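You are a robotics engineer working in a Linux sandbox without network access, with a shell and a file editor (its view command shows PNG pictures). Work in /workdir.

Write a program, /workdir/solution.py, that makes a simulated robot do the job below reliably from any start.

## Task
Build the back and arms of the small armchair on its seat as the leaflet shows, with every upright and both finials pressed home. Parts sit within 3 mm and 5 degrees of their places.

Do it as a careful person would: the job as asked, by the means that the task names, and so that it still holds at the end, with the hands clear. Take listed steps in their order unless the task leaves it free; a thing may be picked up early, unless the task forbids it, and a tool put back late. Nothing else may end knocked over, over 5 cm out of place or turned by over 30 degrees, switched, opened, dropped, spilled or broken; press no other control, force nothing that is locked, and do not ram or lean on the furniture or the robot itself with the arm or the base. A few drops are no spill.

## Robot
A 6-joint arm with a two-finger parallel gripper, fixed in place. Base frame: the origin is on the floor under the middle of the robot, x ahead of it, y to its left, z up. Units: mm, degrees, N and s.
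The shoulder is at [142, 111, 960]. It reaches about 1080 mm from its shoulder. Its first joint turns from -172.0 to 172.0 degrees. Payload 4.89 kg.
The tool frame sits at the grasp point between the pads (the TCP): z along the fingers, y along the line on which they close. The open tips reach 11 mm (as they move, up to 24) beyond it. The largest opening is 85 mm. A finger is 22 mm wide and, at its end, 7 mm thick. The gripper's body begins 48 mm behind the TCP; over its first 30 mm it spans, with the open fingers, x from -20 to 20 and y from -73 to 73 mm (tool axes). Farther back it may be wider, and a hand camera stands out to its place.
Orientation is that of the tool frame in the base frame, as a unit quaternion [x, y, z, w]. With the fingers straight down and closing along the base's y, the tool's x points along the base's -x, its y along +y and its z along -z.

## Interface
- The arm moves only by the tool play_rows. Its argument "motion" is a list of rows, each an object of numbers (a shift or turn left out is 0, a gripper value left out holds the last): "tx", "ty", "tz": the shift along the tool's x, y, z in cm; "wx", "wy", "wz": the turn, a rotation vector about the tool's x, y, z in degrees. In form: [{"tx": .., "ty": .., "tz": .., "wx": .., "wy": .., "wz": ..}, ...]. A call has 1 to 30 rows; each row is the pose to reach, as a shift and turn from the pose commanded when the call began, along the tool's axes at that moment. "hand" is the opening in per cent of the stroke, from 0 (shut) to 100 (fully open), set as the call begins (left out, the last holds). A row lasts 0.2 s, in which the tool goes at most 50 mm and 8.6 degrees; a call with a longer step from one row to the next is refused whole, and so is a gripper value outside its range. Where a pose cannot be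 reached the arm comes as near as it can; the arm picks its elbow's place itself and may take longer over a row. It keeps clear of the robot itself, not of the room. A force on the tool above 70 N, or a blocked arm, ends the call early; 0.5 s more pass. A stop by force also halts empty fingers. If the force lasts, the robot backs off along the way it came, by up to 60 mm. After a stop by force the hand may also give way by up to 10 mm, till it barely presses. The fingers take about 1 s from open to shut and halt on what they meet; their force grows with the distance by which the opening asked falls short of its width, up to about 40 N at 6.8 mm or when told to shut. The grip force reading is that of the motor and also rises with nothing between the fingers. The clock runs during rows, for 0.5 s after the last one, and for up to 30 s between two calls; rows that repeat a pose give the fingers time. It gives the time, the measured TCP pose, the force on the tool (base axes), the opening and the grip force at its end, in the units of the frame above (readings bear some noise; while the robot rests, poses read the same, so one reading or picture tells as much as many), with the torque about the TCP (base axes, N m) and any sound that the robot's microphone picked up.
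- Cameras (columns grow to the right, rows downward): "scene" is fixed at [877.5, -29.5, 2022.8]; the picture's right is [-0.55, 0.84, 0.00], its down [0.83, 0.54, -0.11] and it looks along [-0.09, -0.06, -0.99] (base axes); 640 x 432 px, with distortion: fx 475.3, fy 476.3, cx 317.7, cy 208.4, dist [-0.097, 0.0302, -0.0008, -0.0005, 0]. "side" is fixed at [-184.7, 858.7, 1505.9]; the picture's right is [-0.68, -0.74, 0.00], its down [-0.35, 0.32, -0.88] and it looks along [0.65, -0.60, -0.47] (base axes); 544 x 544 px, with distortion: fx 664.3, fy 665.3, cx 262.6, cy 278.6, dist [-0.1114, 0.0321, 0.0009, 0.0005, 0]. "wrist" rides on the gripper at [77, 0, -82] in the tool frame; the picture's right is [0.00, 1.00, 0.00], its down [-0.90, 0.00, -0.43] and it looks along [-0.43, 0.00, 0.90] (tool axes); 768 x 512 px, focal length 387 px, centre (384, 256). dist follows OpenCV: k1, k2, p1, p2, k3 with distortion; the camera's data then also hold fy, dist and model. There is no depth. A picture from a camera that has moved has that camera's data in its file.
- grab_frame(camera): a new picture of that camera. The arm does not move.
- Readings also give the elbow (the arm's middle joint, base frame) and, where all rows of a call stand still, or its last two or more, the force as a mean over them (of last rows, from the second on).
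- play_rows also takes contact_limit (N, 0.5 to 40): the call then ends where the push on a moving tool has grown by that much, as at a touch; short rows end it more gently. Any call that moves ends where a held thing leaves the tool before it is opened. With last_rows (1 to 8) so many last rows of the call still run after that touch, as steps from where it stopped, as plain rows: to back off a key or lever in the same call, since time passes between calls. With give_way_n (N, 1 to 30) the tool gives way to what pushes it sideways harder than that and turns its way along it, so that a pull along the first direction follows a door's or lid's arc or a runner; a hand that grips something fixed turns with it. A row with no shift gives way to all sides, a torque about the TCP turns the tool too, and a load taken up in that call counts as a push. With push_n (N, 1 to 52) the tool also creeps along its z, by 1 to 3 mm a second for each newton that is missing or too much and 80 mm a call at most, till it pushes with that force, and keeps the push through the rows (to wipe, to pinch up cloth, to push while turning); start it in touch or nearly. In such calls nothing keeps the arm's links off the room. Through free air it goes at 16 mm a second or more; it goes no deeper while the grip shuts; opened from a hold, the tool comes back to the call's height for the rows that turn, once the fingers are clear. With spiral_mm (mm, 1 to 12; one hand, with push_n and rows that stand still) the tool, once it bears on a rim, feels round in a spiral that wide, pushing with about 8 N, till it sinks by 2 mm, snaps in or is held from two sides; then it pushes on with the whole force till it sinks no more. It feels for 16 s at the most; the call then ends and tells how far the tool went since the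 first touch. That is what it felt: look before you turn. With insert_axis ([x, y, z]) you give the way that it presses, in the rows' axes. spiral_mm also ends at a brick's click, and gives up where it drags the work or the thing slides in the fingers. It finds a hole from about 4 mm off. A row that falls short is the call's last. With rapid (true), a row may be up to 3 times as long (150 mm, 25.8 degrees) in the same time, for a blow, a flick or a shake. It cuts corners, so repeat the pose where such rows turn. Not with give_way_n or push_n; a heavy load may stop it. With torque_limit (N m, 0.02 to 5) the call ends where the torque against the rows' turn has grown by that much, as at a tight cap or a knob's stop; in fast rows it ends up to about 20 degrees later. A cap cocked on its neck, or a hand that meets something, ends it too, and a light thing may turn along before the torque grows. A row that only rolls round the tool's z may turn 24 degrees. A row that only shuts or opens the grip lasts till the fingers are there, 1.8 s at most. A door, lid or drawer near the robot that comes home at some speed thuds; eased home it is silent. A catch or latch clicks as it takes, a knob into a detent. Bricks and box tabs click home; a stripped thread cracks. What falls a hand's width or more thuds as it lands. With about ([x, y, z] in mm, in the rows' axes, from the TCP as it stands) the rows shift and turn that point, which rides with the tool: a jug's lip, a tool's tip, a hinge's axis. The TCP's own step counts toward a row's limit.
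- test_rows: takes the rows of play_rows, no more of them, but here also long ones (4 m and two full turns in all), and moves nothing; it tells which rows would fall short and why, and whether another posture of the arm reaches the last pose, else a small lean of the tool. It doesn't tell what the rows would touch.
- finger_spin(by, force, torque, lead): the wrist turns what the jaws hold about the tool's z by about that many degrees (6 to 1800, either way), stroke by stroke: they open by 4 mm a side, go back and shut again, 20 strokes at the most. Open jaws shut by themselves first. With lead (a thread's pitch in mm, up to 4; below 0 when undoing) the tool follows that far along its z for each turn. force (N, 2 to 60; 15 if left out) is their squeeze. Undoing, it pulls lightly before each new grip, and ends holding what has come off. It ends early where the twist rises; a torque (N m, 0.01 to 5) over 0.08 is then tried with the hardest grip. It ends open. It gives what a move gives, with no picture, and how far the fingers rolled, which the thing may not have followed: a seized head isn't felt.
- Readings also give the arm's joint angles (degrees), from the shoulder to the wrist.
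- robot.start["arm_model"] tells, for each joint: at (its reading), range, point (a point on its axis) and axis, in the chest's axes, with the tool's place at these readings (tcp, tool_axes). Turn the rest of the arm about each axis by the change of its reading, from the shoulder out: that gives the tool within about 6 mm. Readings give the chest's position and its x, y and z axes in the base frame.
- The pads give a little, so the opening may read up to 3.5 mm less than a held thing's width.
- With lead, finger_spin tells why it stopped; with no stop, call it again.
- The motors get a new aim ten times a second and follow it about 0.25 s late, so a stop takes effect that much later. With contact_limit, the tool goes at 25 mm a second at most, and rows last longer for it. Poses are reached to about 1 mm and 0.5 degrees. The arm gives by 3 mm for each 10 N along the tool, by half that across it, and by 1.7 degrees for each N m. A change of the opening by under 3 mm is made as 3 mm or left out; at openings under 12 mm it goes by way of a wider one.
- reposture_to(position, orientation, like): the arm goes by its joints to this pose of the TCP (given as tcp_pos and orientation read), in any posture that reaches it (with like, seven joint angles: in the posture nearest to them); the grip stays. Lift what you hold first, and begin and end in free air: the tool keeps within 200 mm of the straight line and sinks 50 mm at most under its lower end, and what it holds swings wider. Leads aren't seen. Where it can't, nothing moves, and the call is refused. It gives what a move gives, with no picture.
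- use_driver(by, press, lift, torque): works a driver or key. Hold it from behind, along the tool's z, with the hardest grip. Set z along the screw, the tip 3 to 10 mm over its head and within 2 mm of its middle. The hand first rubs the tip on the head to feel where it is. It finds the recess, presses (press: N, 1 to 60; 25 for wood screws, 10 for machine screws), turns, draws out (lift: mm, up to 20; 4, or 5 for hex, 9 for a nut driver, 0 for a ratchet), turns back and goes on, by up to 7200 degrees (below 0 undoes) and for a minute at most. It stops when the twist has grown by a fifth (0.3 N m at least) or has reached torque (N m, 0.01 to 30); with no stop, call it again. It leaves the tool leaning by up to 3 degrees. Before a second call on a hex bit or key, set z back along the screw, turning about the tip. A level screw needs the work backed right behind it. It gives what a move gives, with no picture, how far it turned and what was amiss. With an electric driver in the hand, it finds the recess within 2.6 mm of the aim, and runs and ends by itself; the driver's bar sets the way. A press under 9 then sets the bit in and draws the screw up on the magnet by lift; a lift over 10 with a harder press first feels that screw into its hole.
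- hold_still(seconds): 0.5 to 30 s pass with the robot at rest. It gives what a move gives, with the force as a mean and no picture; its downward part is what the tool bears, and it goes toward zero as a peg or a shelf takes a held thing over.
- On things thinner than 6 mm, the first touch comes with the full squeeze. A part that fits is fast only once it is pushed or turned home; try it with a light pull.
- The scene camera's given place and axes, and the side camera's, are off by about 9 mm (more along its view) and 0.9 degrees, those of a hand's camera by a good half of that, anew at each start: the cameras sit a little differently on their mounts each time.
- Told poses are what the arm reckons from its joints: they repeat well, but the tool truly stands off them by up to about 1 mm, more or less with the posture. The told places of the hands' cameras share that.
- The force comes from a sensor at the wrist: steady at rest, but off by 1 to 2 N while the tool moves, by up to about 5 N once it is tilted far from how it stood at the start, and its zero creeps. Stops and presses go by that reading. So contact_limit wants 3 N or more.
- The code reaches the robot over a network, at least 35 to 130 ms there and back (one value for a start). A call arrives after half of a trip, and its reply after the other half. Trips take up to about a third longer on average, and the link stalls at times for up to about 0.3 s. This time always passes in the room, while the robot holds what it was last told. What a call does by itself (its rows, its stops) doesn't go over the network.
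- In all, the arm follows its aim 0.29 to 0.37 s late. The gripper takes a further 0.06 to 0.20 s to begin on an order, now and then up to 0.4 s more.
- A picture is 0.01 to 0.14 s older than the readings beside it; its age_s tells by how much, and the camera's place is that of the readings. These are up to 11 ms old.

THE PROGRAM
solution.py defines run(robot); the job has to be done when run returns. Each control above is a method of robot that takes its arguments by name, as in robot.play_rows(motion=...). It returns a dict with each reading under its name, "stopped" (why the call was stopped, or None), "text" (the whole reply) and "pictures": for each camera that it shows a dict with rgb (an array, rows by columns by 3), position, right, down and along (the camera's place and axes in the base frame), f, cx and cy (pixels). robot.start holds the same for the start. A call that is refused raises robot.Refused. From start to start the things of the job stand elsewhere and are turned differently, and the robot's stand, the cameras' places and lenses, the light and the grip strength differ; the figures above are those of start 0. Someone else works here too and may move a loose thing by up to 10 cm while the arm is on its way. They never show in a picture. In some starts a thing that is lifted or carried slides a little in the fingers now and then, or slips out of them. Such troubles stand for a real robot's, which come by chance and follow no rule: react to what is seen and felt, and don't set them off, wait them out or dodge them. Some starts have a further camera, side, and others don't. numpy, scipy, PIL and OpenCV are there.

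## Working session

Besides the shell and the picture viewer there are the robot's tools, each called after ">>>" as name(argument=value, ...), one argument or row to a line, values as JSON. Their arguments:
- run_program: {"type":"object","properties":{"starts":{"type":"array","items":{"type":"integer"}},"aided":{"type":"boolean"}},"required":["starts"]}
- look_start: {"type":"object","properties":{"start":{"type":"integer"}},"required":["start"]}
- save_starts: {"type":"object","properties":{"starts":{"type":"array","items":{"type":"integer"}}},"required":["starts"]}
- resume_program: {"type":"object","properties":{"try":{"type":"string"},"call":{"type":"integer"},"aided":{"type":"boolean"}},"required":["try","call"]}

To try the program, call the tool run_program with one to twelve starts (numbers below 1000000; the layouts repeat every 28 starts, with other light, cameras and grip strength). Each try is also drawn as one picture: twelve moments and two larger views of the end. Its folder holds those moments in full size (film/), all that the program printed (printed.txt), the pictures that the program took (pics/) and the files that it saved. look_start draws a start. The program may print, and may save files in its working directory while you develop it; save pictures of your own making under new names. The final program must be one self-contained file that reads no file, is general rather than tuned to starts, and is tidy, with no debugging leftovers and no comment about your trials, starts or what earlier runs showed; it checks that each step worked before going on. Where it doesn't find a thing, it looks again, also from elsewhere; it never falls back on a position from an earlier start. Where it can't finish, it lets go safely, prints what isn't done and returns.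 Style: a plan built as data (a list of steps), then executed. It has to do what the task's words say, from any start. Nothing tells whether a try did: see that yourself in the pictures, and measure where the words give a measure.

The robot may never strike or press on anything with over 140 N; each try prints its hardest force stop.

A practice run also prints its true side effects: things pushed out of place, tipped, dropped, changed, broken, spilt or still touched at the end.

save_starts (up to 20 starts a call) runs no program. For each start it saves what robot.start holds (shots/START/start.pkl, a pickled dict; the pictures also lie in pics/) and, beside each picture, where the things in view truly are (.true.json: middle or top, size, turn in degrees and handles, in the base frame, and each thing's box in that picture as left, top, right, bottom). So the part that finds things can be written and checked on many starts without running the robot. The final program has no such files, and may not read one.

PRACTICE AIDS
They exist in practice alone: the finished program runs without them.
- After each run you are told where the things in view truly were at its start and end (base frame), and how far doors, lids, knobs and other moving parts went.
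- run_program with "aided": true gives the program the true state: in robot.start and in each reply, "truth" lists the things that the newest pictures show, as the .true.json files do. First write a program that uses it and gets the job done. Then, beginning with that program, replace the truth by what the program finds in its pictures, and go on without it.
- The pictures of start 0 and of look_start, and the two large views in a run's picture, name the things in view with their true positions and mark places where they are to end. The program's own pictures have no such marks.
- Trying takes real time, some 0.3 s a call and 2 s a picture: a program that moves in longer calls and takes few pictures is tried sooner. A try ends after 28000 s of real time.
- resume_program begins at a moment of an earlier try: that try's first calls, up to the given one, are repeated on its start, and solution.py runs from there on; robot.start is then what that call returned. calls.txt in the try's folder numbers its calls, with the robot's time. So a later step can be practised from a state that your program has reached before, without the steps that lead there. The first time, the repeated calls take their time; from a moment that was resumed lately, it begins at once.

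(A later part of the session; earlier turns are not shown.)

```bash
cd /workdir && cat dev/p3_motion.py
```

```text
# ---------------------------------------------------------------- moving

BASE_AXIS = np.array([60.0, 0.0, 960.0])
ARM_LENGTH, WRIST_OFFSET, WRIST_LINK, TOOL_LENGTH = 817.0, 134.0, 99.7, 241.7
CAMERA = np.array([77.0, 0.0, -82.0])
SIGHT = unit(np.array([-0.16, 0.0, 1.0]))
STROKE = 85.0
CLEARANCE = 24


def tool_pose(point, yaw, lean):
    """The fingers at a point, leaning toward a heading, with the camera behind them."""
    return frame(*point, yaw, lean) @ FINGERS_DOWN


def backed(pose, distance):
    return pose @ frame(z=-distance)


def advanced(pose, distance):
    """A tool pose shifted level along its heading."""
    return frame(*moved(frame(yaw=coordinates(pose @ FINGERS_DOWN)[3]), (distance, 0, 0))) @ pose


def bearing(point):
    return np.degrees(np.arctan2(point[1] - BASE_AXIS[1], point[0] - BASE_AXIS[0]))


def viewing_pose(target, yaw, lean, distance):
    """The tool pose that has the target in the middle of the picture's free part."""
    return tool_pose(target, yaw, lean) @ frame(*-(CAMERA + distance * SIGHT))


def in_sight(pose, points):
    """Whether the wrist camera shows all points clear of the fingers from this tool pose."""
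    x, y, z = (moved(inverse(pose), points) - CAMERA).T
    return np.all((x < 0.09 * z) & (x > -0.52 * z) & (np.abs(y) < 0.85 * z))


def posture(pose):
    """The arm at this tool pose: spare reach, first joint, wrist bend, last joint, wrist housings."""
    axis = pose[:3, 2]
    wrist = pose[:3, 3] - TOOL_LENGTH * axis - BASE_AXIS
    swing = np.arctan2(wrist[1], wrist[0]) - np.arcsin(min(WRIST_OFFSET / norm(wrist[:2]), 1))
    left = np.array([-np.sin(swing), np.cos(swing), 0])
    out = unit(np.cross(axis, left))
    housings = wrist - WRIST_LINK * out - np.outer([0, 0.5, 1], WRIST_OFFSET * left)
    roll = -np.degrees(np.arctan2(-out @ pose[:3, 1], -out @ pose[:3, 0]))
    return (ARM_LENGTH - norm(housings[2]), np.degrees(swing), np.degrees(np.arccos(left @ axis)), roll,
            np.vstack([housings, wrist - WRIST_LINK / 2 * out, wrist]) + BASE_AXIS)


def reachable(pose, spare=5):
    slack, _, bend, roll, _ = posture(pose)
    return spare < slack < 600 and 22 < bend < 158 and abs(roll) < 164


def block(low, high):
    axes = [np.linspace(a, b, int(np.ceil((b - a) / 9)) + 1) for a, b in zip(low, high)]
    return np.stack(np.meshgrid(*axes), axis=-1).reshape(-1, 3)


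def tip_reach(gap):
    """How far the finger tips stand out beyond the TCP."""
    return 24 - 13 * (gap / STROKE) ** 2


@lru_cache(maxsize=None)
def hand_points(gap):
    """Points all over the gripper and its camera, in the tool frame."""
    tip, half = tip_reach(gap), gap / 2
    stations = np.array([(tip, 11, half + 7.5), (tip - 20, 11, half + 8), (tip - 36, 12, half + 16),
                         (tip - 46, 14, half + 31), (tip - 57, 19, half + 35),
                         (-58 - gap / 4, 19, 62 + gap / 8), (-98, 19, 62 + gap / 8)])
    levels = np.arange(tip, -98, -4)
    depths, widths = (np.interp(-levels, -stations[:, 0], column) for column in stations.T[1:])
    finger = np.vstack([block((-depth, half, z), (depth, width, z)) for z, depth, width in zip(levels, depths, widths)])
    body = np.vstack([at_height(arc(0, 0, 40, count=20), z) for z in range(-95, -250, -12)])
    return np.vstack([finger, finger * [1, -1, 1], body,
                      block((-56, -18, -125), (-32, 18, -76)), block((40, -14, -122), (98, 14, -80))])


class Relief:
    """The height of everything on the table, for keeping the hand clear."""

    def __init__(self, table, things):
        self.chart = Chart(TABLE_AREA, 3.0)
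        self.table = table
        self.heights = np.full(self.chart.shape, table, np.float32)
        pieces = [moved(thing.place, piece) for thing in things for piece in thing.shape.pieces]
        for piece in sorted(pieces, key=lambda piece: piece[:, 2].max()):
            self.chart.paint(self.heights, piece, piece[:, 2].max())
        self.widened = {}

    def room(self, points, margin):
        """The least height of the points over anything within the margin around them."""
        if margin not in self.widened:
            self.widened[margin] = self.chart.grown(self.heights, margin)
        return (points[:, 2] - self.widened[margin][self.chart.cells(points)]).min()

    def allows(self, pose, points, margin, over=None, spare=5):
        """Whether the arm reaches this pose with these points of the tool frame and its wrist clear."""
        return (reachable(pose, spare) and self.room(posture(pose)[4], 70) > 70
                and self.room(moved(pose, points), margin) > (margin if over is None else over))

    def leeway(self, poses, points):
        """The widest margin that the hand has at all these poses, or 0."""
        fitting = takewhile(lambda margin: all(self.allows(pose, points, margin, 2) for pose in poses), (3, 6, 9, 12))
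        return max(fitting, default=0)


def hand_coordinates(pose):
    """Coordinates of a tool pose, with the yaw counted the way the last joint can turn to it."""
    values = coordinates(pose @ FINGERS_DOWN)
    _, swing, _, roll, _ = posture(pose)
    values[3] = swing - roll + wrapped(values[3] - swing + roll)
    return values


def between(a, b, step, turn, eased=False):
    """Tool poses on the line between two sets of hand coordinates."""
    count = max(norm(b[:3] - a[:3]) / step, np.abs(b[3:] - a[3:]).sum() / turn)
    count = int(count * (1.6 if eased else 1)) + 1 + eased
    shares = np.arange(1, count + 1) / count
    if eased:
        shares = (1 - np.cos(np.pi * shares)) / 2
    return [frame(*(a + share * (b - a))) @ FINGERS_DOWN for share in shares]


def route(start, goal, relief, points):
    """Corners of a free way, or None: straight, or else up, drawn in toward the base as need be, and down."""
    a, b = hand_coordinates(start), hand_coordinates(goal)
    known = {}

    def free(first, last, margin=CLEARANCE):
        key = (*first, *last, margin)
        if key not in known:
            known[key] = all(relief.allows(pose, points, margin, spare=1) for pose in between(first, last, 9, 3))
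        return known[key]

    def ways_out(end, height):
        for pull in (0, 60, 120, 200, 280):
            top = end - np.r_[pull * unit(end[:2] - BASE_AXIS[:2]), min(end[2] - height, 0), 0, 0, 0]
            for share in (1, 0.5, 0) if pull else (1,):
                corner = np.r_[end[:2], end[2] + share * (top[2] - end[2]), end[3:]]
                if free(top, top) and free(end, corner, 2) and free(corner, top, 2):
                    yield pull, [corner, top]
                    break

    if free(a, b):
        return [a, b]
    for height in relief.table + np.arange(90, 500, 25):
        pairs = [(pull_a + pull_b, [a, *out, *back[::-1], b])
                 for pull_a, out in ways_out(a, height) for pull_b, back in ways_out(b, height)]
        for _, corners in sorted(pairs, key=lambda pair: pair[0]):
            if free(corners[2], corners[3]):
                return corners
    return None


class Hand:
    """The gripper, moved relative to its measured pose."""

    def __init__(self, robot):
        self.robot, self.reading = robot, robot.start
        self.heard = ""
        self.load = []
        self.free_force = np.zeros(3)

    @property
    def place(self):
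        pose = frame(*self.reading["tcp_pos"])
        pose[:3, :3] = Rotation.from_quat(self.reading["orientation"]).as_matrix()
        return pose

    @property
    def gap(self):
        return self.reading["finger_gap"]

    @property
    def force(self):
        return np.array(self.reading.get("mean force", self.reading["contact_force"]))

    @property
    def push(self):
        return self.force - self.free_force

    def tare(self):
        """Takes the present force as that of free air, and listens afresh."""
        self.free_force, self.heard = self.force, ""

    def play(self, steps, **options):
        """Plays shifts and turns in the tool's axes; returns whether they ran to their end."""
        names = ("tx", "ty", "tz", "wx", "wy", "wz")
        rows = [dict(zip(names, map(float, step / [10, 10, 10, 1, 1, 1]))) for step in np.array(steps)]
        try:
            self.reading = self.robot.play_rows(motion=rows, **options)
        except self.robot.Refused as refusal:
            raise Trouble(f"a move was refused ({refusal})") from refusal
        self.heard += str(self.reading.get("heard", ""))
        return not self.reading["stopped"]

    def glide(self, goal, step=40, **options):
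        """Moves straight through free air."""
        poses = between(hand_coordinates(self.place), hand_coordinates(goal), step, 7, eased=True)
        for first in range(0, len(poses), 28):
            steps = [difference(self.place, pose) for pose in poses[first:first + 28]]
            if not self.play(steps + steps[-1:] * 2, **options):
                raise Trouble(f"the hand was {self.reading['stopped']}")
        if norm(self.place[:3, 3] - goal[:3, 3]) > 12:
            raise Trouble("the hand fell short of its goal")

    def settle(self, goal):
        """Glides gently to the goal and trims off what error is left."""
        for _ in range(3):
            self.glide(goal, 12, contact_limit=8)
            error = difference(self.place, goal)
            if norm(error[:3]) < 0.7 and norm(error[3:]) < 0.3:
                return

    def shift(self, way, step, limit=None):
        """Moves by a vector in base axes; returns False where the push against it grew by the limit."""
        count = int(norm(way) / step) + 1
        local = np.r_[way @ self.place[:3, :3], 0, 0, 0] / count
        before = self.force
        for done in range(0, count, 27):
            steps = [local * (k + 1) for k in range(min(27, count - done))]
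            if not self.play(steps + steps[-1:] * 3, **({"contact_limit": limit} if limit else {})):
                return False
            if limit and (before - self.force) @ unit(way) > limit - 1:
                return False
        return True

    def lift(self, height):
        """Moves up; returns False where something holds the hand down or the load leaves it."""
        level = self.place[2, 3] + height
        for _ in range(8):
            if self.shift((level - self.place[2, 3]) * UP, 3, limit=6):
                return True
            if self.push[2] < -5 or "left the tool" in str(self.reading["stopped"]):
                break
        return False

    def press(self, most, rocking=()):
        """Pushes down ever harder, then rocks by these shifts, until a joint snaps; returns whether it did."""
        pushes = [0, 0]
        for _ in range(14):
            pushes.append(self.push[2])
            sliding = 10 < pushes[-1] < pushes[-3] + 1 or pushes[-1] < max(pushes) - 12
            if "snap" in self.heard or pushes[-1] > most or sliding:
                break
            self.shift(-2.5 * UP, 1)
        for way in rocking:
            if "snap" not in self.heard and self.push[2] > 10:
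                self.shift(way, 1)
        self.relax()
        return "snap" in self.heard

    def relax(self):
        """Gives way until the force is back at its value in free air."""
        for _ in range(4):
            if norm(self.push) < 3.5:
                return
            self.shift(self.push * [0.2, 0.2, 0.4], 3)

    def set_gap(self, gap):
        self.play(np.zeros((7, 6)), hand=float(min(100, 100 * gap / STROKE)))
```

```bash
cd /workdir && sed -n 1,400p dev/p4_job.py
```

```text
# ---------------------------------------------------------------- choosing grips

APPROACH = 75
LIFT = 45
HOVER = 30


@dataclass(frozen=True, eq=False)
class Grip:
    """A way to hold a part, in the part's frame.

    pose: the tool; hinge: the pads' middle, y along the closing line; cost: how little it is liked.
    With a roll, the hand comes in leaning sideways and the part tips to suit as the fingers shut.
    """
    pose: np.ndarray
    hinge: np.ndarray
    width: float
    cost: float = 0.0
    roll: float = 0.0

    @property
    def opening(self):
        return round(self.width + 12 + abs(self.roll) / 2)

    @property
    def entry(self):
        return self.hinge @ frame(roll=self.roll) @ inverse(self.hinge) @ self.pose


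def tips_at(point, yaw, lean, gap):
    """The tool pose that has the lowest edge of the finger tips at a point."""
    return tool_pose(point, yaw, lean) @ frame(-11 * np.sign(lean), 0, -tip_reach(gap))


def tip_grip(shape, x, y, z, yaw, lean, width, cost, roll=0):
    """A grip on a board with the finger tips, which come down to the height z; the pads bear evenly around x, y."""
    angle, depth = np.radians(abs(lean)), shape.height - z
    ahead = min(22 * np.cos(angle), depth / np.tan(angle)) if lean else 0
    behind = min(37 * np.sin(angle), depth * np.tan(angle))
    edge = moved(frame(x, y, z, yaw), (np.sign(lean) * (behind - ahead) / 2, 0, 0))
    return Grip(tips_at(edge, yaw, lean, width), frame(x, y, z + 10, yaw), width, cost, roll)


def standing_grip(shape, station, lean, setback, cost):
    """A grip on a turning that stands upright, at some height on it."""
    width = 2 * shape.radius(station + np.arange(-14, 15)).max()
    return Grip(backed(tool_pose(station * UP, 0, lean), setback), frame(z=station), width, cost)


def lying_grips(shape, makeshift):
    """Ways to hold a turning that lies on its side; leaning toward its foot lets the hand stand it up."""
    if makeshift:
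        ways = product(shape.held_at + np.array([0, -25, 25, 50, 80, 110]), (0, 180), range(-45, 46, 15))
    else:
        ways = product([shape.held_at], [0], (-45, -55))
    for station, yaw, lean in ways:
        if 15 < station < shape.height - 10:
            pose = tips_at((moved(shape.flat, station * UP)[0], 0, 2.5), yaw, lean, 2 * shape.radius(station))
            yield Grip(inverse(shape.flat) @ pose, frame(z=station), 2 * shape.radius(station),
                       abs(station - shape.held_at) / 15 + abs(lean) / 15)


@lru_cache(maxsize=None)
def grips(shape, makeshift=False, lying=False):
    """Ways to hold a part, best first; makeshift ones only serve to bring it nearer."""
    if lying:
        found = lying_grips(shape, makeshift)
    elif shape is CHAIR_ARM and makeshift:
        found = [tip_grip(shape, x, 0, 3, yaw, lean, 33 - x * 0.046, abs(x + 95) / 15 + abs(lean) / 15)
                 for x, yaw, lean in product(range(-170, 0, 25), (0, 180), range(-45, 46, 15))]
    elif shape is CHAIR_ARM:
        found = [tip_grip(shape, x, 0, 3, 0, lean, 33 - x * 0.046, abs(x + 100) / 10 + abs(lean) / 15)
                 for x, lean in product((-100, -112, -125, -145), (-15, 0, 10, 20, 30))]
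    elif shape is CREST_RAIL:
        ways = (product(range(-90, 91, 30), range(-45, 31, 15), (0, -8, 8, -16, 16)) if makeshift else
                product(range(-40, 41, 10), range(-45, 16, 15), [0]))
        found = [tip_grip(shape, bow(y), y, 12, side + np.degrees(np.arctan(y / 277)), lean, 20.5,
                          abs(y) / 10 + abs(lean) / 15 + abs(roll) / 5, roll)
                 for (y, lean, roll), side in product(ways, (-90, 90))]
    elif shape is FINIAL:
        found = [standing_grip(shape, shape.held_at, lean, 13, abs(lean - 30) / 5) for lean in (30, 20, 40)]
    else:
        found = [standing_grip(shape, shape.held_at + higher, 45, 11, higher / 12) for higher in (0, 20, 40)]
    return sorted(found, key=lambda grip: grip.cost)


def roomiest(relief, place, tool, opening, lift, spins=False):
    """A part's pose, spun about its upright axis if it may be, and the room that this leaves the hand."""
    def leeway(pose):
        way_in = [backed(pose @ tool, APPROACH * share) for share in (0, 1 / 3, 2 / 3, 1)]
        return relief.leeway([raised(pose @ tool, lift), *way_in], hand_points(opening))

    poses = [frame(*place[:3, 3], bearing(place[:3, 3]) + turn) for turn in sorted(range(-75, 76, 5), key=abs)]
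    return max(((pose, leeway(pose)) for pose in (poses if spins and place[2, 2] > 0.9 else [place])), key=lambda pair: pair[1])


def choose_grip(relief, options, source, target, lift, spins=False):
    """The best grip that works at both places, with the part's poses there, or None."""
    best, best_cost = None, np.inf
    for grip in options:
        if grip.cost - 2 < best_cost:
            start, room = roomiest(relief, source, grip.entry, grip.opening, LIFT, spins)
            end, more_room = roomiest(relief, target, grip.pose, grip.opening, lift, spins) if room else (None, 0)
            cost = grip.cost - min(room, more_room) / 6
            if more_room and cost < best_cost:
                best, best_cost = (grip, start, end), cost
    return best


def usable(relief, options, place, lift=LIFT, spins=False):
    """The grips that work at a place."""
    return [grip for grip in options if roomiest(relief, place, grip.entry, grip.opening, lift, spins)[1]]


# ---------------------------------------------------------------- finding things

MIDWAY = tool_pose((450, 0, 1130), 0, 0)
PARKING = [tool_pose((250, y, 1130), np.sign(y) * 60, 0) for y in (-450, 450)]
LEAST_SHARE = {SEAT: 0.6, TALL_RACK: 0.6, SHORT_RACK: 0.6, CHAIR_ARM: 0.6, LEAFLET: 0.05}
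SEAT_VIEWS = ((75, 5, 290), (0, 0, 290), (-75, 5, 290), (-30, 35, 260), (10, 45, 230))


class Bench:
    """The robot and what it knows of the table."""

    def __init__(self, robot):
        self.robot, self.hand = robot, Hand(robot)
        self.mount = self.scene_error = np.eye(4)
        self.table, self.table_top = TABLE_HEIGHT, None
        self.chair, self.leaflet = Thing(SEAT), Thing(LEAFLET)
        self.racks = [stocked_rack(shape) for shape in STOCK]
        self.loose = [Thing(shape) for shape in (CHAIR_ARM, CHAIR_ARM, CREST_RAIL)]

    def relief(self, *ignored, planned=()):
        standing = [self.chair, *self.racks, self.leaflet, *self.loose, *planned]
        things = [thing for base in standing for thing in (base, *base.load)]
        return Relief(self.table, [thing for thing in things if thing not in ignored])

    def hand_with_load(self):
        return np.vstack([hand_points(round(self.hand.gap))]
                         + [moved(part.pose, part.shape.points) for part in self.hand.load])

    def way_to(self, goal):
        corners = route(self.hand.place, goal, self.relief(), self.hand_with_load())
        if corners is None:
            raise Trouble("there is no free way for the hand")
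        return corners

    def travel(self, goal):
        for corner in self.way_to(goal)[1:]:
            self.hand.glide(frame(*corner) @ FINGERS_DOWN)
        self.hand.tare()

    def look(self, last_row=FINGER_ROW):
        view = View(self.robot.grab_frame(camera="wrist")["pictures"]["wrist"], last_row)
        view.pose = view.told @ self.mount
        return view

    def look_at(self, points, yaw, lean, distance):
        """A picture of the points from the free pose nearest to the wanted one."""
        relief, middle = self.relief(), (points.min(axis=0) + points.max(axis=0)) / 2
        changes = product((0, -20, 20, -45, 45, -70, 70), (0, 10, -10, 20, -20, 30), (0, 40, 80, 140, 220))
        for turn, tilt, farther in sorted(changes, key=lambda change: np.abs(change) @ [1 / 3, 1, 1 / 4]):
            pose = viewing_pose(middle, yaw + turn, lean + tilt, distance + farther)
            if in_sight(pose, points) and relief.allows(pose, self.hand_with_load(), 30):
                self.travel(pose)
                return self.look()
        raise Trouble("there is no free place to look from")

    def overviews(self):
        """Pictures of the table: from the fixed camera with the arm drawn aside, then from the wrist."""
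        for parking in sorted(PARKING, key=lambda pose: norm(pose - self.hand.place)):
            self.travel(MIDWAY)
            self.travel(parking)
            view = View(self.robot.grab_frame(camera="scene")["pictures"]["scene"])
            view.pose = self.scene_error @ view.told
            self.table_top = table_top(view)
            yield view
        for x, y in product((700, 880), (-500, -250, 0, 250, 500)):
            point = np.array([[x, y, self.table]])
            yield self.look_at(point, bearing(point[0]), 10, 520)

    def take_stock(self, sought):
        """Finds these things roughly, wherever they are on the table; each is sought among what the others leave."""
        sought, surveys = list(sought), []
        for view in self.overviews():
            surveys.append(Survey(view, *self.table_top))
            for thing in (self.chair, *self.racks, *self.loose):
                if thing not in sought:
                    surveys[-1].discount(thing)
            while sought:
                pose, share = max((survey.find(sought[0]) for survey in surveys), key=lambda match: match[1])
                if share < LEAST_SHARE.get(sought[0].shape, 0.38):
                    break
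                thing = sought.pop(0)
                thing.pose = pose
                for survey in surveys:
                    survey.discount(thing)
            else:
                return
        raise Trouble(f"the {sought[0].shape.name} isn't to be seen")

    def survey(self, _):
        """Finds all things, and calibrates the cameras on the seat."""
        self.hand.glide(raised(self.hand.place, max(0, MIDWAY[2, 3] - self.hand.place[2, 3])))
        things = [self.chair, *self.racks, self.leaflet, *self.loose]
        self.take_stock(things)
        rough, middle = self.chair.pose, [(-70, 0, SEAT.height)]
        views = [self.look_at(moved(rough, middle), bearing(rough[:3, 3]), 10, 330)]
        seat = match_holes(views[0], rough[:3, 3], self.table)
        if seat is None:
            raise Trouble("the seat's holes aren't to be seen")
        correction = frame(*(seat - rough)[:2, 3])
        self.scene_error = correction @ self.scene_error
        self.table_top[0].shift(correction)
        for thing in things:
            thing.pose = correction @ thing.pose
        self.chair.pose = seat
        for turn, lean, distance in SEAT_VIEWS:
            views.append(self.look_at(moved(seat, middle), bearing(seat[:3, 3]) + turn, lean, distance))
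        for _ in range(2):
            mount, seat, error = calibrate(views, seat)
        if error > 0.6:
            raise Trouble("the wrist camera can't be calibrated")
        self.mount, self.chair.pose, self.table = mount, seat, seat[2, 3]

    def locate(self, thing):
        """Finds a rack or a loose part exactly, near where it is thought to be."""
        shape = thing.shape
        for turn, lean in ((0, 25), (-35, 15), (35, 15)):
            centre = moved(thing.pose, shape.centre)
            view = self.look_at(moved(thing.pose, np.vstack(shape.pieces)), bearing(centre) + turn, lean, 330)
            chart = Chart.around(centre, 330, 2.0, self.table)
            wood = chart.lay_out(view, view.woodness())
            for other in (self.chair, *self.racks):
                if other is not thing:
                    wood *= 1 - chart.shadow(other.pieces(), other.pose, view.eye)
            rest = thing.rest
            yaws = coordinates(thing.pose @ inverse(rest))[3] + np.arange(-15, 16, 3)
            _, rough = match_shape(chart, wood, [moved(rest, piece) for piece in shape.pieces], yaws, view.eye, centre, 45)
            fits = [fit_contour(view, shape, rough @ frame(yaw=flip) @ rest, [6, 6, 0, 0, 0, 3], 8, True, inverse(rest))
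                    for flip in (0, 180)]
            pose, share = max(fits, key=lambda fit: fit[1] + sum(
                fit_contour(view, part.shape, fit[0] @ part.pose, [1, 1, 0, 0, 0, 0], 3)[1] for part in thing.load))
            if share > 0.55:
                thing.pose = pose
                if view.shows(view.project(moved(pose, np.vstack(shape.pieces)))).all():
                    return
        raise Trouble(f"the {shape.name} isn't where it was seen")


# ---------------------------------------------------------------- handling parts

POKES = np.vstack([np.zeros(3), at_height(arc(0, 0, 2.4, count=6), 0)])
ROCKING = np.diff(np.vstack([POKES, 1.6 * POKES[::-1]]), axis=0)

# How far a held part may be off in the fingers, as shifts and turns about the pads: while it sits firmly and after
# a slip; then the pitches that a slip may leave it at.
UPRIGHT_PLAY = ((0.5, 0.5, 0, 0.3, 1.5, 0.3), (8, 0.5, 8, 0.3, 8, 0.3), range(-36, 37, 12))
PLAY = {
    FINIAL: ((0.5, 0.5, 0, 0.3, 0.3, 0.3), (1, 0.5, 2, 0.3, 0.3, 0.3), [0]),
    CHAIR_ARM: ((2, 0.5, 0, 0.3, 1.5, 0.3), (2, 0.5, 2, 0.3, 4, 0.3), range(-36, 37, 6)),
    CREST_RAIL: ((0.5, 0.5, 0, 0.3, 1.5, 0.7), (0.5, 0.5, 2, 0.3, 4, 0.7), range(-36, 37, 6)),
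}


class Workshop(Bench):
    """The bench, with ways to handle parts and to join them."""

    def __init__(self, robot):
        super().__init__(robot)
        self.grip = None

    @property
    def held(self):
        return self.hand.load[0]

    @property
    def pads(self):
        """The grip's hinge in the held part's frame, as the part now sits."""
        pads = self.grip.hinge.copy()
        pads[:3, 3] = moved(inverse(self.grip.pose @ self.held.pose), pads[:3, 3])
        return pads

    @property
    def slide(self):
        """How far the held part has slid down in the fingers."""
        return self.pads[2, 3] - self.grip.hinge[2, 3]

    def confirm(self, part, pose, approach):
        """A last look at a part from the hand's way in, for the rail from nearer its end; returns its pose."""
        peek = advanced(approach, -70)
        wanted = part.shape is CREST_RAIL and self.relief().allows(peek, self.hand_with_load(), 12)
        self.travel(peek if wanted else approach)
        hidden = self.table + TALL_RACK.height - pose[2, 3] if part.carrier else -np.inf
        seen, share = fit_contour(self.look(), part.shape, pose, [2, 2, 0, 0, 0, 0], 8, not part.carrier,
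                                  inverse(part.rest), hidden)
        if share < 0.35 or norm(difference(pose, seen)[:3]) > 5:
            raise Trouble(f"the {part.shape.name} isn't where it was")
        if wanted:
            self.hand.glide(approach)
        return pose if part.carrier else seen

    def take(self, part, grip, pose):
        """Comes in along the fingers, shuts them on a part and lifts it."""
        hand, name = self.hand, part.shape.name
        hand.set_gap(grip.opening)
        tool = self.confirm(part, pose, backed(pose @ grip.entry, APPROACH)) @ grip.entry
        hand.settle(tool)
        hand.tare()
        hand.set_gap(0)
        if abs(hand.gap - grip.width) > 5:
            raise Trouble(f"the fingers missed the {name}")
        slack = difference(hand.place, tool)
        if part in self.loose:
            self.loose.remove(part)
        part.put(frame(slack[0], 0, slack[2]) @ inverse(grip.pose), hand)
        self.grip = grip
        hand.relax()
        if not hand.lift(LIFT):
            raise Trouble(f"the {name} doesn't come free")

    def let_go(self, pose, carrier=None):
        if carrier is None:
            self.loose.append(self.held)
        self.held.put(pose, carrier)
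        self.hand.set_gap(self.grip.opening)
        self.hand.glide(backed(self.hand.place, APPROACH), 20)

    def lose(self, part):
        part.put(NOWHERE @ part.shape.flat)
        self.loose.append(part)

    def bring(self, pose):
        """Moves the held part gently to a pose close by."""
        self.hand.settle(pose @ inverse(self.held.pose))

    def on_table(self, points):
        """Whether all points lie over the table, well within its edges."""
        chart, top = self.table_top
        return all(top[chart.cells(points + offset)].all() for offset in at_height(arc(0, 0, 32, count=4), 0))

    def free_spots(self, part, rest):
        """Poses on the bare table that a part could be put down at, the nearest first."""
        relief = self.relief(part)
        here = moved(part.place, part.shape.centre)[:2]
        spots = sorted(product(range(520, 1000, 40), range(-640, 640, 40)),
                       key=lambda spot: norm(spot - here) + 2 * max(norm(spot - BASE_AXIS[:2]), 750))
        for (x, y), turn in product(spots, (0, 30, -30, 60, -60, 90, -90, 120, -120)):
            pose = frame(x, y, self.table, bearing((x, y)) + turn) @ rest
            rim = moved(pose, part.shape.points)
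            if self.on_table(rim) and relief.room(rim, 36) > -1:
                yield pose

    def put_down(self, spot):
        """Lowers the held part onto the table; one that hangs askew in the fingers turns level as it lands."""
        tool, shape = spot @ raised(self.grip.pose, self.slide), self.held.shape
        height = LIFT + self.table - moved(tool @ self.held.pose, shape.points)[:, 2].min()
        self.travel(raised(tool, height))
        if self.hand.shift(-(height + 20) * UP, 1.5, limit=6) or self.hand.gap < 3:
            raise Trouble(f"the {shape.name} doesn't come to rest")
        self.let_go(spot)

    def move_aside(self, part, proper, later):
        """Puts a part where one of the proper grips will work among the later relief; returns whether it could."""
        relief = self.relief(part)
        makeshift = usable(relief, grips(part.shape, True, part.lying), part.pose)
        for spot in self.free_spots(part, part.rest) if makeshift else ():
            farther = frame(*20 * unit((spot[:3, 3] - BASE_AXIS) * [1, 1, 0])) @ spot
            if usable(later, usable(later, proper, farther), spot) and (
                    choice := choose_grip(relief, makeshift, part.pose, spot, LIFT)):
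                grip = choice[0]
                points = np.vstack([hand_points(grip.opening), moved(inverse(grip.pose), part.shape.points)])
                if route(raised(part.pose, LIFT) @ grip.entry, raised(spot, LIFT) @ grip.pose, relief, points):
                    self.take(part, grip, part.pose)
                    self.put_down(spot)
                    return True
        return False

    def drag(self, part):
        """Draws a part that is out of reach nearer, with the finger tips on its top."""
        hand, relief = self.hand, self.relief(part)
        rim = moved(part.pose, part.shape.points)
        middle = moved(part.pose, part.shape.centre) * [1, 1, 2] - self.table * UP
        for length, turn, lean in product((55, 25), (0, -30, 30, -60, 60), (45, 55, 65)):
            way = moved(frame(yaw=bearing(middle) + turn), (-length, 0, 0))
            tool = tips_at(middle, bearing(middle), lean, 14)
            if (self.on_table(middle[None] + 2 * way) and all(relief.room(rim + share * way, 15 * share) > -1 for share in (0.3, 0.6, 1))
                    and relief.leeway([tool, raised(tool, HOVER), frame(*way) @ tool], hand_points(14))):
                hand.set_gap(14)
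                self.travel(raised(tool, HOVER))
                if hand.shift(-(HOVER + 6) * UP, 1.5, limit=4):
                    raise Trouble(f"the fingers missed the {part.shape.name}")
                hand.shift(-3 * UP, 1)
                hand.shift(way, 3)
                hand.shift(HOVER * UP, 8)
                part.pose = frame(*way) @ part.pose
                return
        raise Trouble(f"the {part.shape.name} is out of reach")
```

```bash
cd /workdir && sed -n 400,780p dev/p4_job.py
```

```text
    def fetch(self, step):
        """Takes a part of the step's kind; returns its pose at home, spun to suit the hand."""
        home, lift, spins = self.chair.place @ step.place, step.lift, isinstance(step.shape, Turning)
        stock = [part for parts in (self.loose, *(rack.load for rack in self.racks)) for part in parts
                 if part.shape is step.shape]
        part = min(stock, key=lambda part: (
            part.carrier is not None, norm(moved(part.place, part.shape.centre)[:2] - BASE_AXIS[:2])))
        for _ in range(5):
            self.locate(part.carrier or part)
            relief, options = self.relief(part), grips(part.shape, False, part.lying)
            if choice := choose_grip(relief, options, part.place, home, lift, spins):
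                grip, source, home = choice
                self.take(part, grip, source)
                return home
            proper = usable(relief, options, home, lift, spins)
            if part.carrier or not proper:
                break
            if not self.move_aside(part, proper, relief):
                self.drag(part)
        raise Trouble(f"there is no room to take the {step.shape.name}")

    def viewpoint(self, step, home):
        """The tool pose for a look at the held part before it goes in: above its joint, or for a board short of it."""
        offset = frame(-45, 0, 10) if isinstance(step.shape, Board) else frame()
        return raised(home @ offset, step.lift) @ inverse(self.held.pose)

    def see_in_hand(self, felt=False):
        """Measures how the part sits in the fingers; returns the picture.

        A slide and a shift along the hand's heading look alike, so the shift is left free once the height is felt.
        """
        part, shape, pads = self.held, self.held.shape, self.pads
        view = self.look(None if shape is FINIAL else FINGER_ROW)
        firm, slipped, pitches = PLAY.get(shape, UPRIGHT_PLAY)

        def fit(slide, pitch):
            hinge = raised(pads, slide)
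            guess = part.place @ pads @ frame(lean=pitch) @ inverse(hinge)
            pose, share = fit_contour(view, shape, guess, slipped, 10, about=hinge)
            return share - abs(pitch) / 300, pose, hinge

        spread = np.multiply(firm, (6, 1, 1, 1, 2, 1) if felt else 1)
        pose, share = fit_contour(view, shape, part.place, spread, 10, about=pads)
        if share < 0.85:
            slides = np.arange(self.grip.hinge[2, 3], shape.height + 14, 7) - pads[2, 3]
            score, rough, hinge = max((fit(*guess) for guess in product(slides, pitches)), key=lambda fit: fit[0])
            if score > max(share, 0.45) + 0.1:
                pose, share = fit_contour(view, shape, rough, slipped, 5, about=hinge)
        if share > 0.45:
            part.pose = inverse(self.hand.place) @ pose
            if isinstance(shape, Board) or view.shows(view.project(moved(pose, HOLE_DEPTH * UP))):
                return view
        raise Trouble(f"the {shape.name} doesn't sit right in the fingers")

    @staticmethod
    def see_hole(view, shape, home):
        """How far the hole that an upright goes into shows from its place."""
        place = moved(home, (HOLE_DEPTH - CHAMFER) * UP)
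        pixel = hole_centre(view, view.brightness(), place, shape.radius(5), 4)
        return np.zeros(3) if pixel is None else view.on_level(pixel, place[2]) - place

    def find_post(self, place):
        """Where the top of a post is: it has some play in its hole."""
        best = (0, place)
        for turn, lean in ((0, 30), (35, 20), (-35, 40)):
            view = self.look_at(place[None], bearing(self.chair.place[:3, 3]) + turn, lean, 170)
            best = max(best, post_top(view, place, 2.2 * POKES), key=lambda fit: fit[0])
            if best[0] > 0.9:
                break
        if best[0] < 0.7:
            raise Trouble("a back post doesn't show in its place")
        return best[1]

    def note_touch(self, level):
        """Corrects the held part's height in the fingers, now that it is known to bear at this level."""
        part = self.held
        part.pose = inverse(self.hand.place) @ raised(part.place, level - part.place[2, 3])

    def hop(self, goal):
        """Moves the held turning a short way; returns whether it then sits in the fingers as before."""
        hand, part, gap = self.hand, self.held, self.hand.gap
        try:
            hand.glide(goal, **({"contact_limit": 8} if goal[2, 3] < hand.place[2, 3] - 3 else {}))
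        except Trouble:
            return False
        return abs(hand.gap - gap) < 1 and (part.shape is FINIAL or fit_contour(
            self.look(), part.shape, part.place, UPRIGHT_PLAY[0], 10, about=self.pads)[1] > 0.6)

    def carry(self, step, home):
        """Carries a turning to its viewpoint in short hops, as one that slides down drags its foot.

        Returns its pose at home, spun anew if it has slid.
        """
        hand, part = self.hand, self.held
        for attempt in range(6):
            self.see_in_hand()
            if attempt:
                home, room = roomiest(self.relief(), home, inverse(part.pose), self.grip.opening, step.lift, True)
                if not room:
                    break
            corners = self.way_to(self.viewpoint(step, home))
            if all(self.hop(stop) for leg in zip(corners, corners[1:]) for stop in between(*leg, 40, 15)):
                return home
            hand.set_gap(0)
            if hand.gap < 3 or not hand.lift(LIFT):
                break
        raise Trouble(f"the {part.shape.name} doesn't stay in the fingers")

    def touch_off(self, home):
        """Finds the height of the held upright's foot by a touch on the seat beside its hole."""
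        beside = raised(home @ frame(-18), HOLE_DEPTH)
        self.bring(raised(beside, 15))
        if self.hand.shift(-30 * UP, 1.2, limit=4):
            raise Trouble(f"the {self.held.shape.name} doesn't touch the seat")
        self.note_touch(beside[2, 3])

    def feel_down(self, level, depth, limit=5):
        """Lowers the held part until it bears; returns how far above the level it then is."""
        hand = self.hand
        for goal, pace in ((level + depth - 7, 1.2), (level - 6, 1.5)):
            way = goal - self.held.place[2, 3]
            if way < 0 and not hand.shift(way * UP, pace, limit):
                break
        if hand.gap < 3:
            raise Trouble(f"the {self.held.shape.name} has slipped out")
        return self.held.place[2, 3] - level

    def enter(self, step, home):
        """Feels the held part into its joint, as far as it goes without force."""
        hand, level = self.hand, home[2, 3]
        home = self.carry(step, home)
        for attempt in range(4):
            felt_slide = self.slide
            if attempt:
                hand.shift((level + step.lift - self.held.place[2, 3]) * UP, 3)
                hand.settle(self.viewpoint(step, home))
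            view = self.see_in_hand(felt=attempt > 0)
            if step.shape is FINIAL and self.slide > 5:
                raise Trouble("the finial has slid in the fingers")
            drift = abs(self.slide - felt_slide) if attempt else norm(self.pads - self.grip.hinge)
            if step.is_upright and drift > 2.5:
                self.touch_off(home)
                continue
            aim = frame(*self.see_hole(view, step.shape, home)) @ home if step.is_upright else home
            self.bring(raised(aim, step.depth + 8))
            hand.tare()
            for poke in POKES:
                if poke.any():
                    hand.shift(4 * UP, 2)
                    hand.shift((moved(aim, poke) - self.held.place[:3, 3]) * [1, 1, 0], 2)
                left = self.feel_down(level, step.depth)
                if step.slack <= left < step.depth - 1:  # on the chamfer, which guides it in
                    left = self.feel_down(level, step.depth, 9)
                if left < step.slack:
                    return
                if left > step.depth + 1.5:
                    self.note_touch(level + step.depth)
                if left > step.depth + 1.5 or left > step.depth - 9 and not attempt:
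                    break
        raise Trouble(f"the {step.shape.name} doesn't go into its place")

    def level_out(self, points):
        """Turns the held board level about the highest of these points, lest it wedge; returns that point's height."""
        self.see_in_hand()
        x, y, _, yaw, *_ = coordinates(self.held.place)
        height = moved(self.held.place, points)[:, 2].max()
        self.bring(frame(x, y, height + 1, yaw))
        return height

    def slip_over(self, step, home, tops):
        """Slips the held board's holes over the posts' tops, one after the other; returns the height it is then at."""
        span = tops[-1] - tops[0]
        slant = frame(yaw=np.degrees(np.arctan2(-span[0], span[1])), roll=2.5) if span.any() else frame(
            yaw=coordinates(home)[3])
        self.travel(self.viewpoint(step, home))
        self.see_in_hand()
        if self.slide > 5:
            raise Trouble(f"the {step.shape.name} has slid in the fingers")
        for poke in POKES:
            for top, hole in zip(tops, step.holes):
                self.bring(frame(*top + poke + 5 * UP) @ slant @ frame(*-hole))
                if not self.hand.shift(-(15 if top is tops[-1] else 10) * UP, 1.2, limit=5):
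                    break
            height = self.level_out(step.holes)
            if height < top[2] - 5:
                return height
        raise Trouble(f"the {step.shape.name} doesn't go over the posts")

    def lower(self, step, home, height):
        """Lowers the held board along the posts in stages and feels it onto the other uprights."""
        level, pokes = home[2, 3], cycle(POKES)
        poke = next(pokes)
        for _ in range(12):
            self.bring(frame(*poke[:2], height - level) @ home)
            free = self.hand.shift(-min(45, height - level + 6) * UP, 1.5, limit=5)
            height = self.level_out(step.shape.points)
            if height - level < step.slack:
                return
            if not free:
                poke, height = next(pokes), height + 4
        raise Trouble(f"the {step.shape.name} doesn't go onto the uprights")

    def tamp(self, part):
        """Presses a part home from above with the shut fingers."""
        hand, top = self.hand, moved(part.place, part.shape.height * UP)
        tools = [backed(tool_pose(top, bearing(top), lean), tip_reach(0)) @ frame(y=3.5) for lean in (0, 10, 20, 30)]
        tool = next((tool for tool in tools if reachable(raised(tool, LIFT))), tools[-1])
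        hand.set_gap(0)
        self.travel(raised(tool, LIFT))
        if hand.shift(-(LIFT + 7) * UP, 1.5, limit=5):
            self.lose(part)
            raise Trouble(f"the {part.shape.name} has fallen from its place")
        was_home = hand.place[2, 3] < tool[2, 3] + 1
        snapped = hand.press(35, ROCKING)
        hand.shift(LIFT * UP, 8)
        if not (snapped or was_home):
            raise Trouble(f"the {part.shape.name} can't be pressed home")

    def fitted(self, step):
        return next((part for part in self.chair.load if part.pose is step.place), None)

    # ------------------------------------------------------------ the steps

    def lay_ready(self, _):
        """Moves the boards that the uprights would put out of reach."""
        uprights = [Thing(step.shape, self.chair.place @ step.place) for step in PLAN if step.is_upright]
        stock = [part for rack in self.racks for part in rack.load]
        for thing in (*self.racks, *self.loose):
            self.locate(thing)
        for board in list(self.loose):
            step = next(step for step in PLAN if step.shape is board.shape)
            later = self.relief(board, *stock, planned=uprights)
            proper = usable(later, grips(board.shape), self.chair.place @ step.place, step.lift)
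            if not usable(later, proper, board.pose):
                self.move_aside(board, proper, later)

    def press_in(self, step):
        """Takes an upright or a finial and presses it home."""
        snapped = False
        if not self.fitted(step):
            self.enter(step, self.fetch(step))
            snapped = self.hand.press(30)
            self.let_go(step.place, self.chair)
        if not snapped:
            self.tamp(self.fitted(step))

    def thread(self, step):
        """Threads a board over the posts and lowers it onto the uprights."""
        home = self.chair.place @ step.place
        if self.fitted(step):
            view = self.look_at(moved(home, step.shape.points), bearing(home[:3, 3]), 25, 260)
        else:
            tops = [self.find_post(place) for place in moved(raised(home, step.depth), step.holes)]
            self.fetch(step)
            self.lower(step, home, self.slip_over(step, home, tops))
            self.let_go(step.place, self.chair)
            view = self.look()
        if fit_contour(view, step.shape, home, [2, 2, 0, 0, 0, 0.5], 8)[1] < 0.5:
            raise Trouble(f"the {step.shape.name} doesn't show in its place")

    # ------------------------------------------------------------ when a step fails

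    def set_back(self):
        """Puts the held part down on the table, where it can be taken anew."""
        hand, part, relief = self.hand, self.held, self.relief()
        lying = isinstance(part.shape, Turning) and (part.shape is not FINIAL or part.lying)
        rest = part.shape.flat if lying else part.rest
        start = hand.place
        if not hand.lift(max(40 - relief.room(moved(part.place, part.shape.points), 3), 1)):
            hand.glide(start)
            self.let_go(part.place)
            raise DeadEnd(f"the {part.shape.name} is stuck")
        for spot in self.free_spots(part, rest):
            tool = raised(spot @ raised(self.grip.pose, self.slide), 20)
            if relief.leeway([tool, raised(tool, LIFT), backed(tool, APPROACH)], hand_points(self.grip.opening)) > 9:
                return self.put_down(spot)
        raise Trouble(f"there is no room to put the {part.shape.name} down")

    def free_hand(self):
        """Leaves the hand empty and clear of everything."""
        hand = self.hand
        if hand.load:
            hand.set_gap(0)
            if hand.gap > 3:
                with suppress(Trouble):
                    self.see_in_hand()
                return self.set_back()
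            self.lose(self.held)
        if not self.relief().allows(hand.place, self.hand_with_load(), 3):
            hand.set_gap(hand.gap + 10)
            hand.glide(backed(hand.place, APPROACH), 20)

    def carry_out(self, step):
        for attempt in range(6):
            try:
                if attempt:
                    self.free_hand()
                    if step.action is not Workshop.survey:
                        self.take_stock([*self.racks, *self.loose])
                return step.action(self, step)
            except Trouble as trouble:
                reason = trouble
        raise DeadEnd(reason)

    def withdraw(self):
        """Ends with the hand empty and drawn back; a part that can't be put aside is lowered where it is."""
        with suppress(Trouble, DeadEnd):
            self.free_hand()
        try:
            if self.hand.load:
                self.hand.shift((self.table - self.hand.place[2, 3]) * UP, 3, limit=5)
                self.let_go(self.held.place)
            self.travel(min(PARKING, key=lambda pose: norm(pose - self.hand.place)))
        except Trouble as trouble:
            print(f"The arm isn't drawn back, as {trouble}.")


# ---------------------------------------------------------------- the plan

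@dataclass(frozen=True, eq=False)
class Step:
    """One step of the job.

    place: the part's pose on the seat; depth: the length of its way in; slack: how much of that may be left
    when it first bears; holes: where the posts pass through it.
    """
    name: str
    action: object
    shape: object = None
    place: np.ndarray = None
    depth: float = 0.0
    slack: float = 0.0
    holes: np.ndarray = None

    @property
    def is_upright(self):
        return self.depth == HOLE_DEPTH

    @property
    def lift(self):
        """How far above its place the part is brought in."""
        return self.depth + (HOVER if self.is_upright else 14 if isinstance(self.shape, Board) else 20)


def upright(shape, x, y):
    return Step(f"press in {shape.name}", Workshop.press_in, shape, frame(x, y, FOOT), HOLE_DEPTH, 12.7)


def board(shape, y, level, posts):
    holes = np.array([(0.0, post - y, 0) for post in posts])
    return Step(f"put on {shape.name}", Workshop.thread, shape, frame(0, y, level), POST_TOP - level, 6, holes)


def finial(y):
    return Step("press on finial", Workshop.press_in, FINIAL, frame(0, y, FINIAL_LEVEL), POST_TOP - FINIAL_LEVEL, 7)


PLAN = [
    Step("find the parts", Workshop.survey),
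    Step("lay the boards ready", Workshop.lay_ready),
    *(upright(LONG_SPINDLE, bow(y), y) for y in sorted(SPINDLE_ROW, key=abs)),
    *(upright(BACK_POST, 0, y) for y in SIDES),
    *(upright(SHORT_SPINDLE, -83, y) for y in SIDES),
    *(upright(ARM_STUMP, -166, y) for y in SIDES),
    *(board(CHAIR_ARM, y, ARM_LEVEL, [y]) for y in SIDES),
    board(CREST_RAIL, 0, RAIL_LEVEL, SIDES),
    *(finial(y) for y in SIDES),
]


def run(robot):
    shop, steps = Workshop(robot), list(PLAN)
    try:
        while steps:
            shop.carry_out(steps[0])
            steps.pop(0)
    except DeadEnd as reason:
        print(f"Stopped, as {reason}. Not done: {', '.join(step.name for step in steps)}.")
    shop.withdraw()
```

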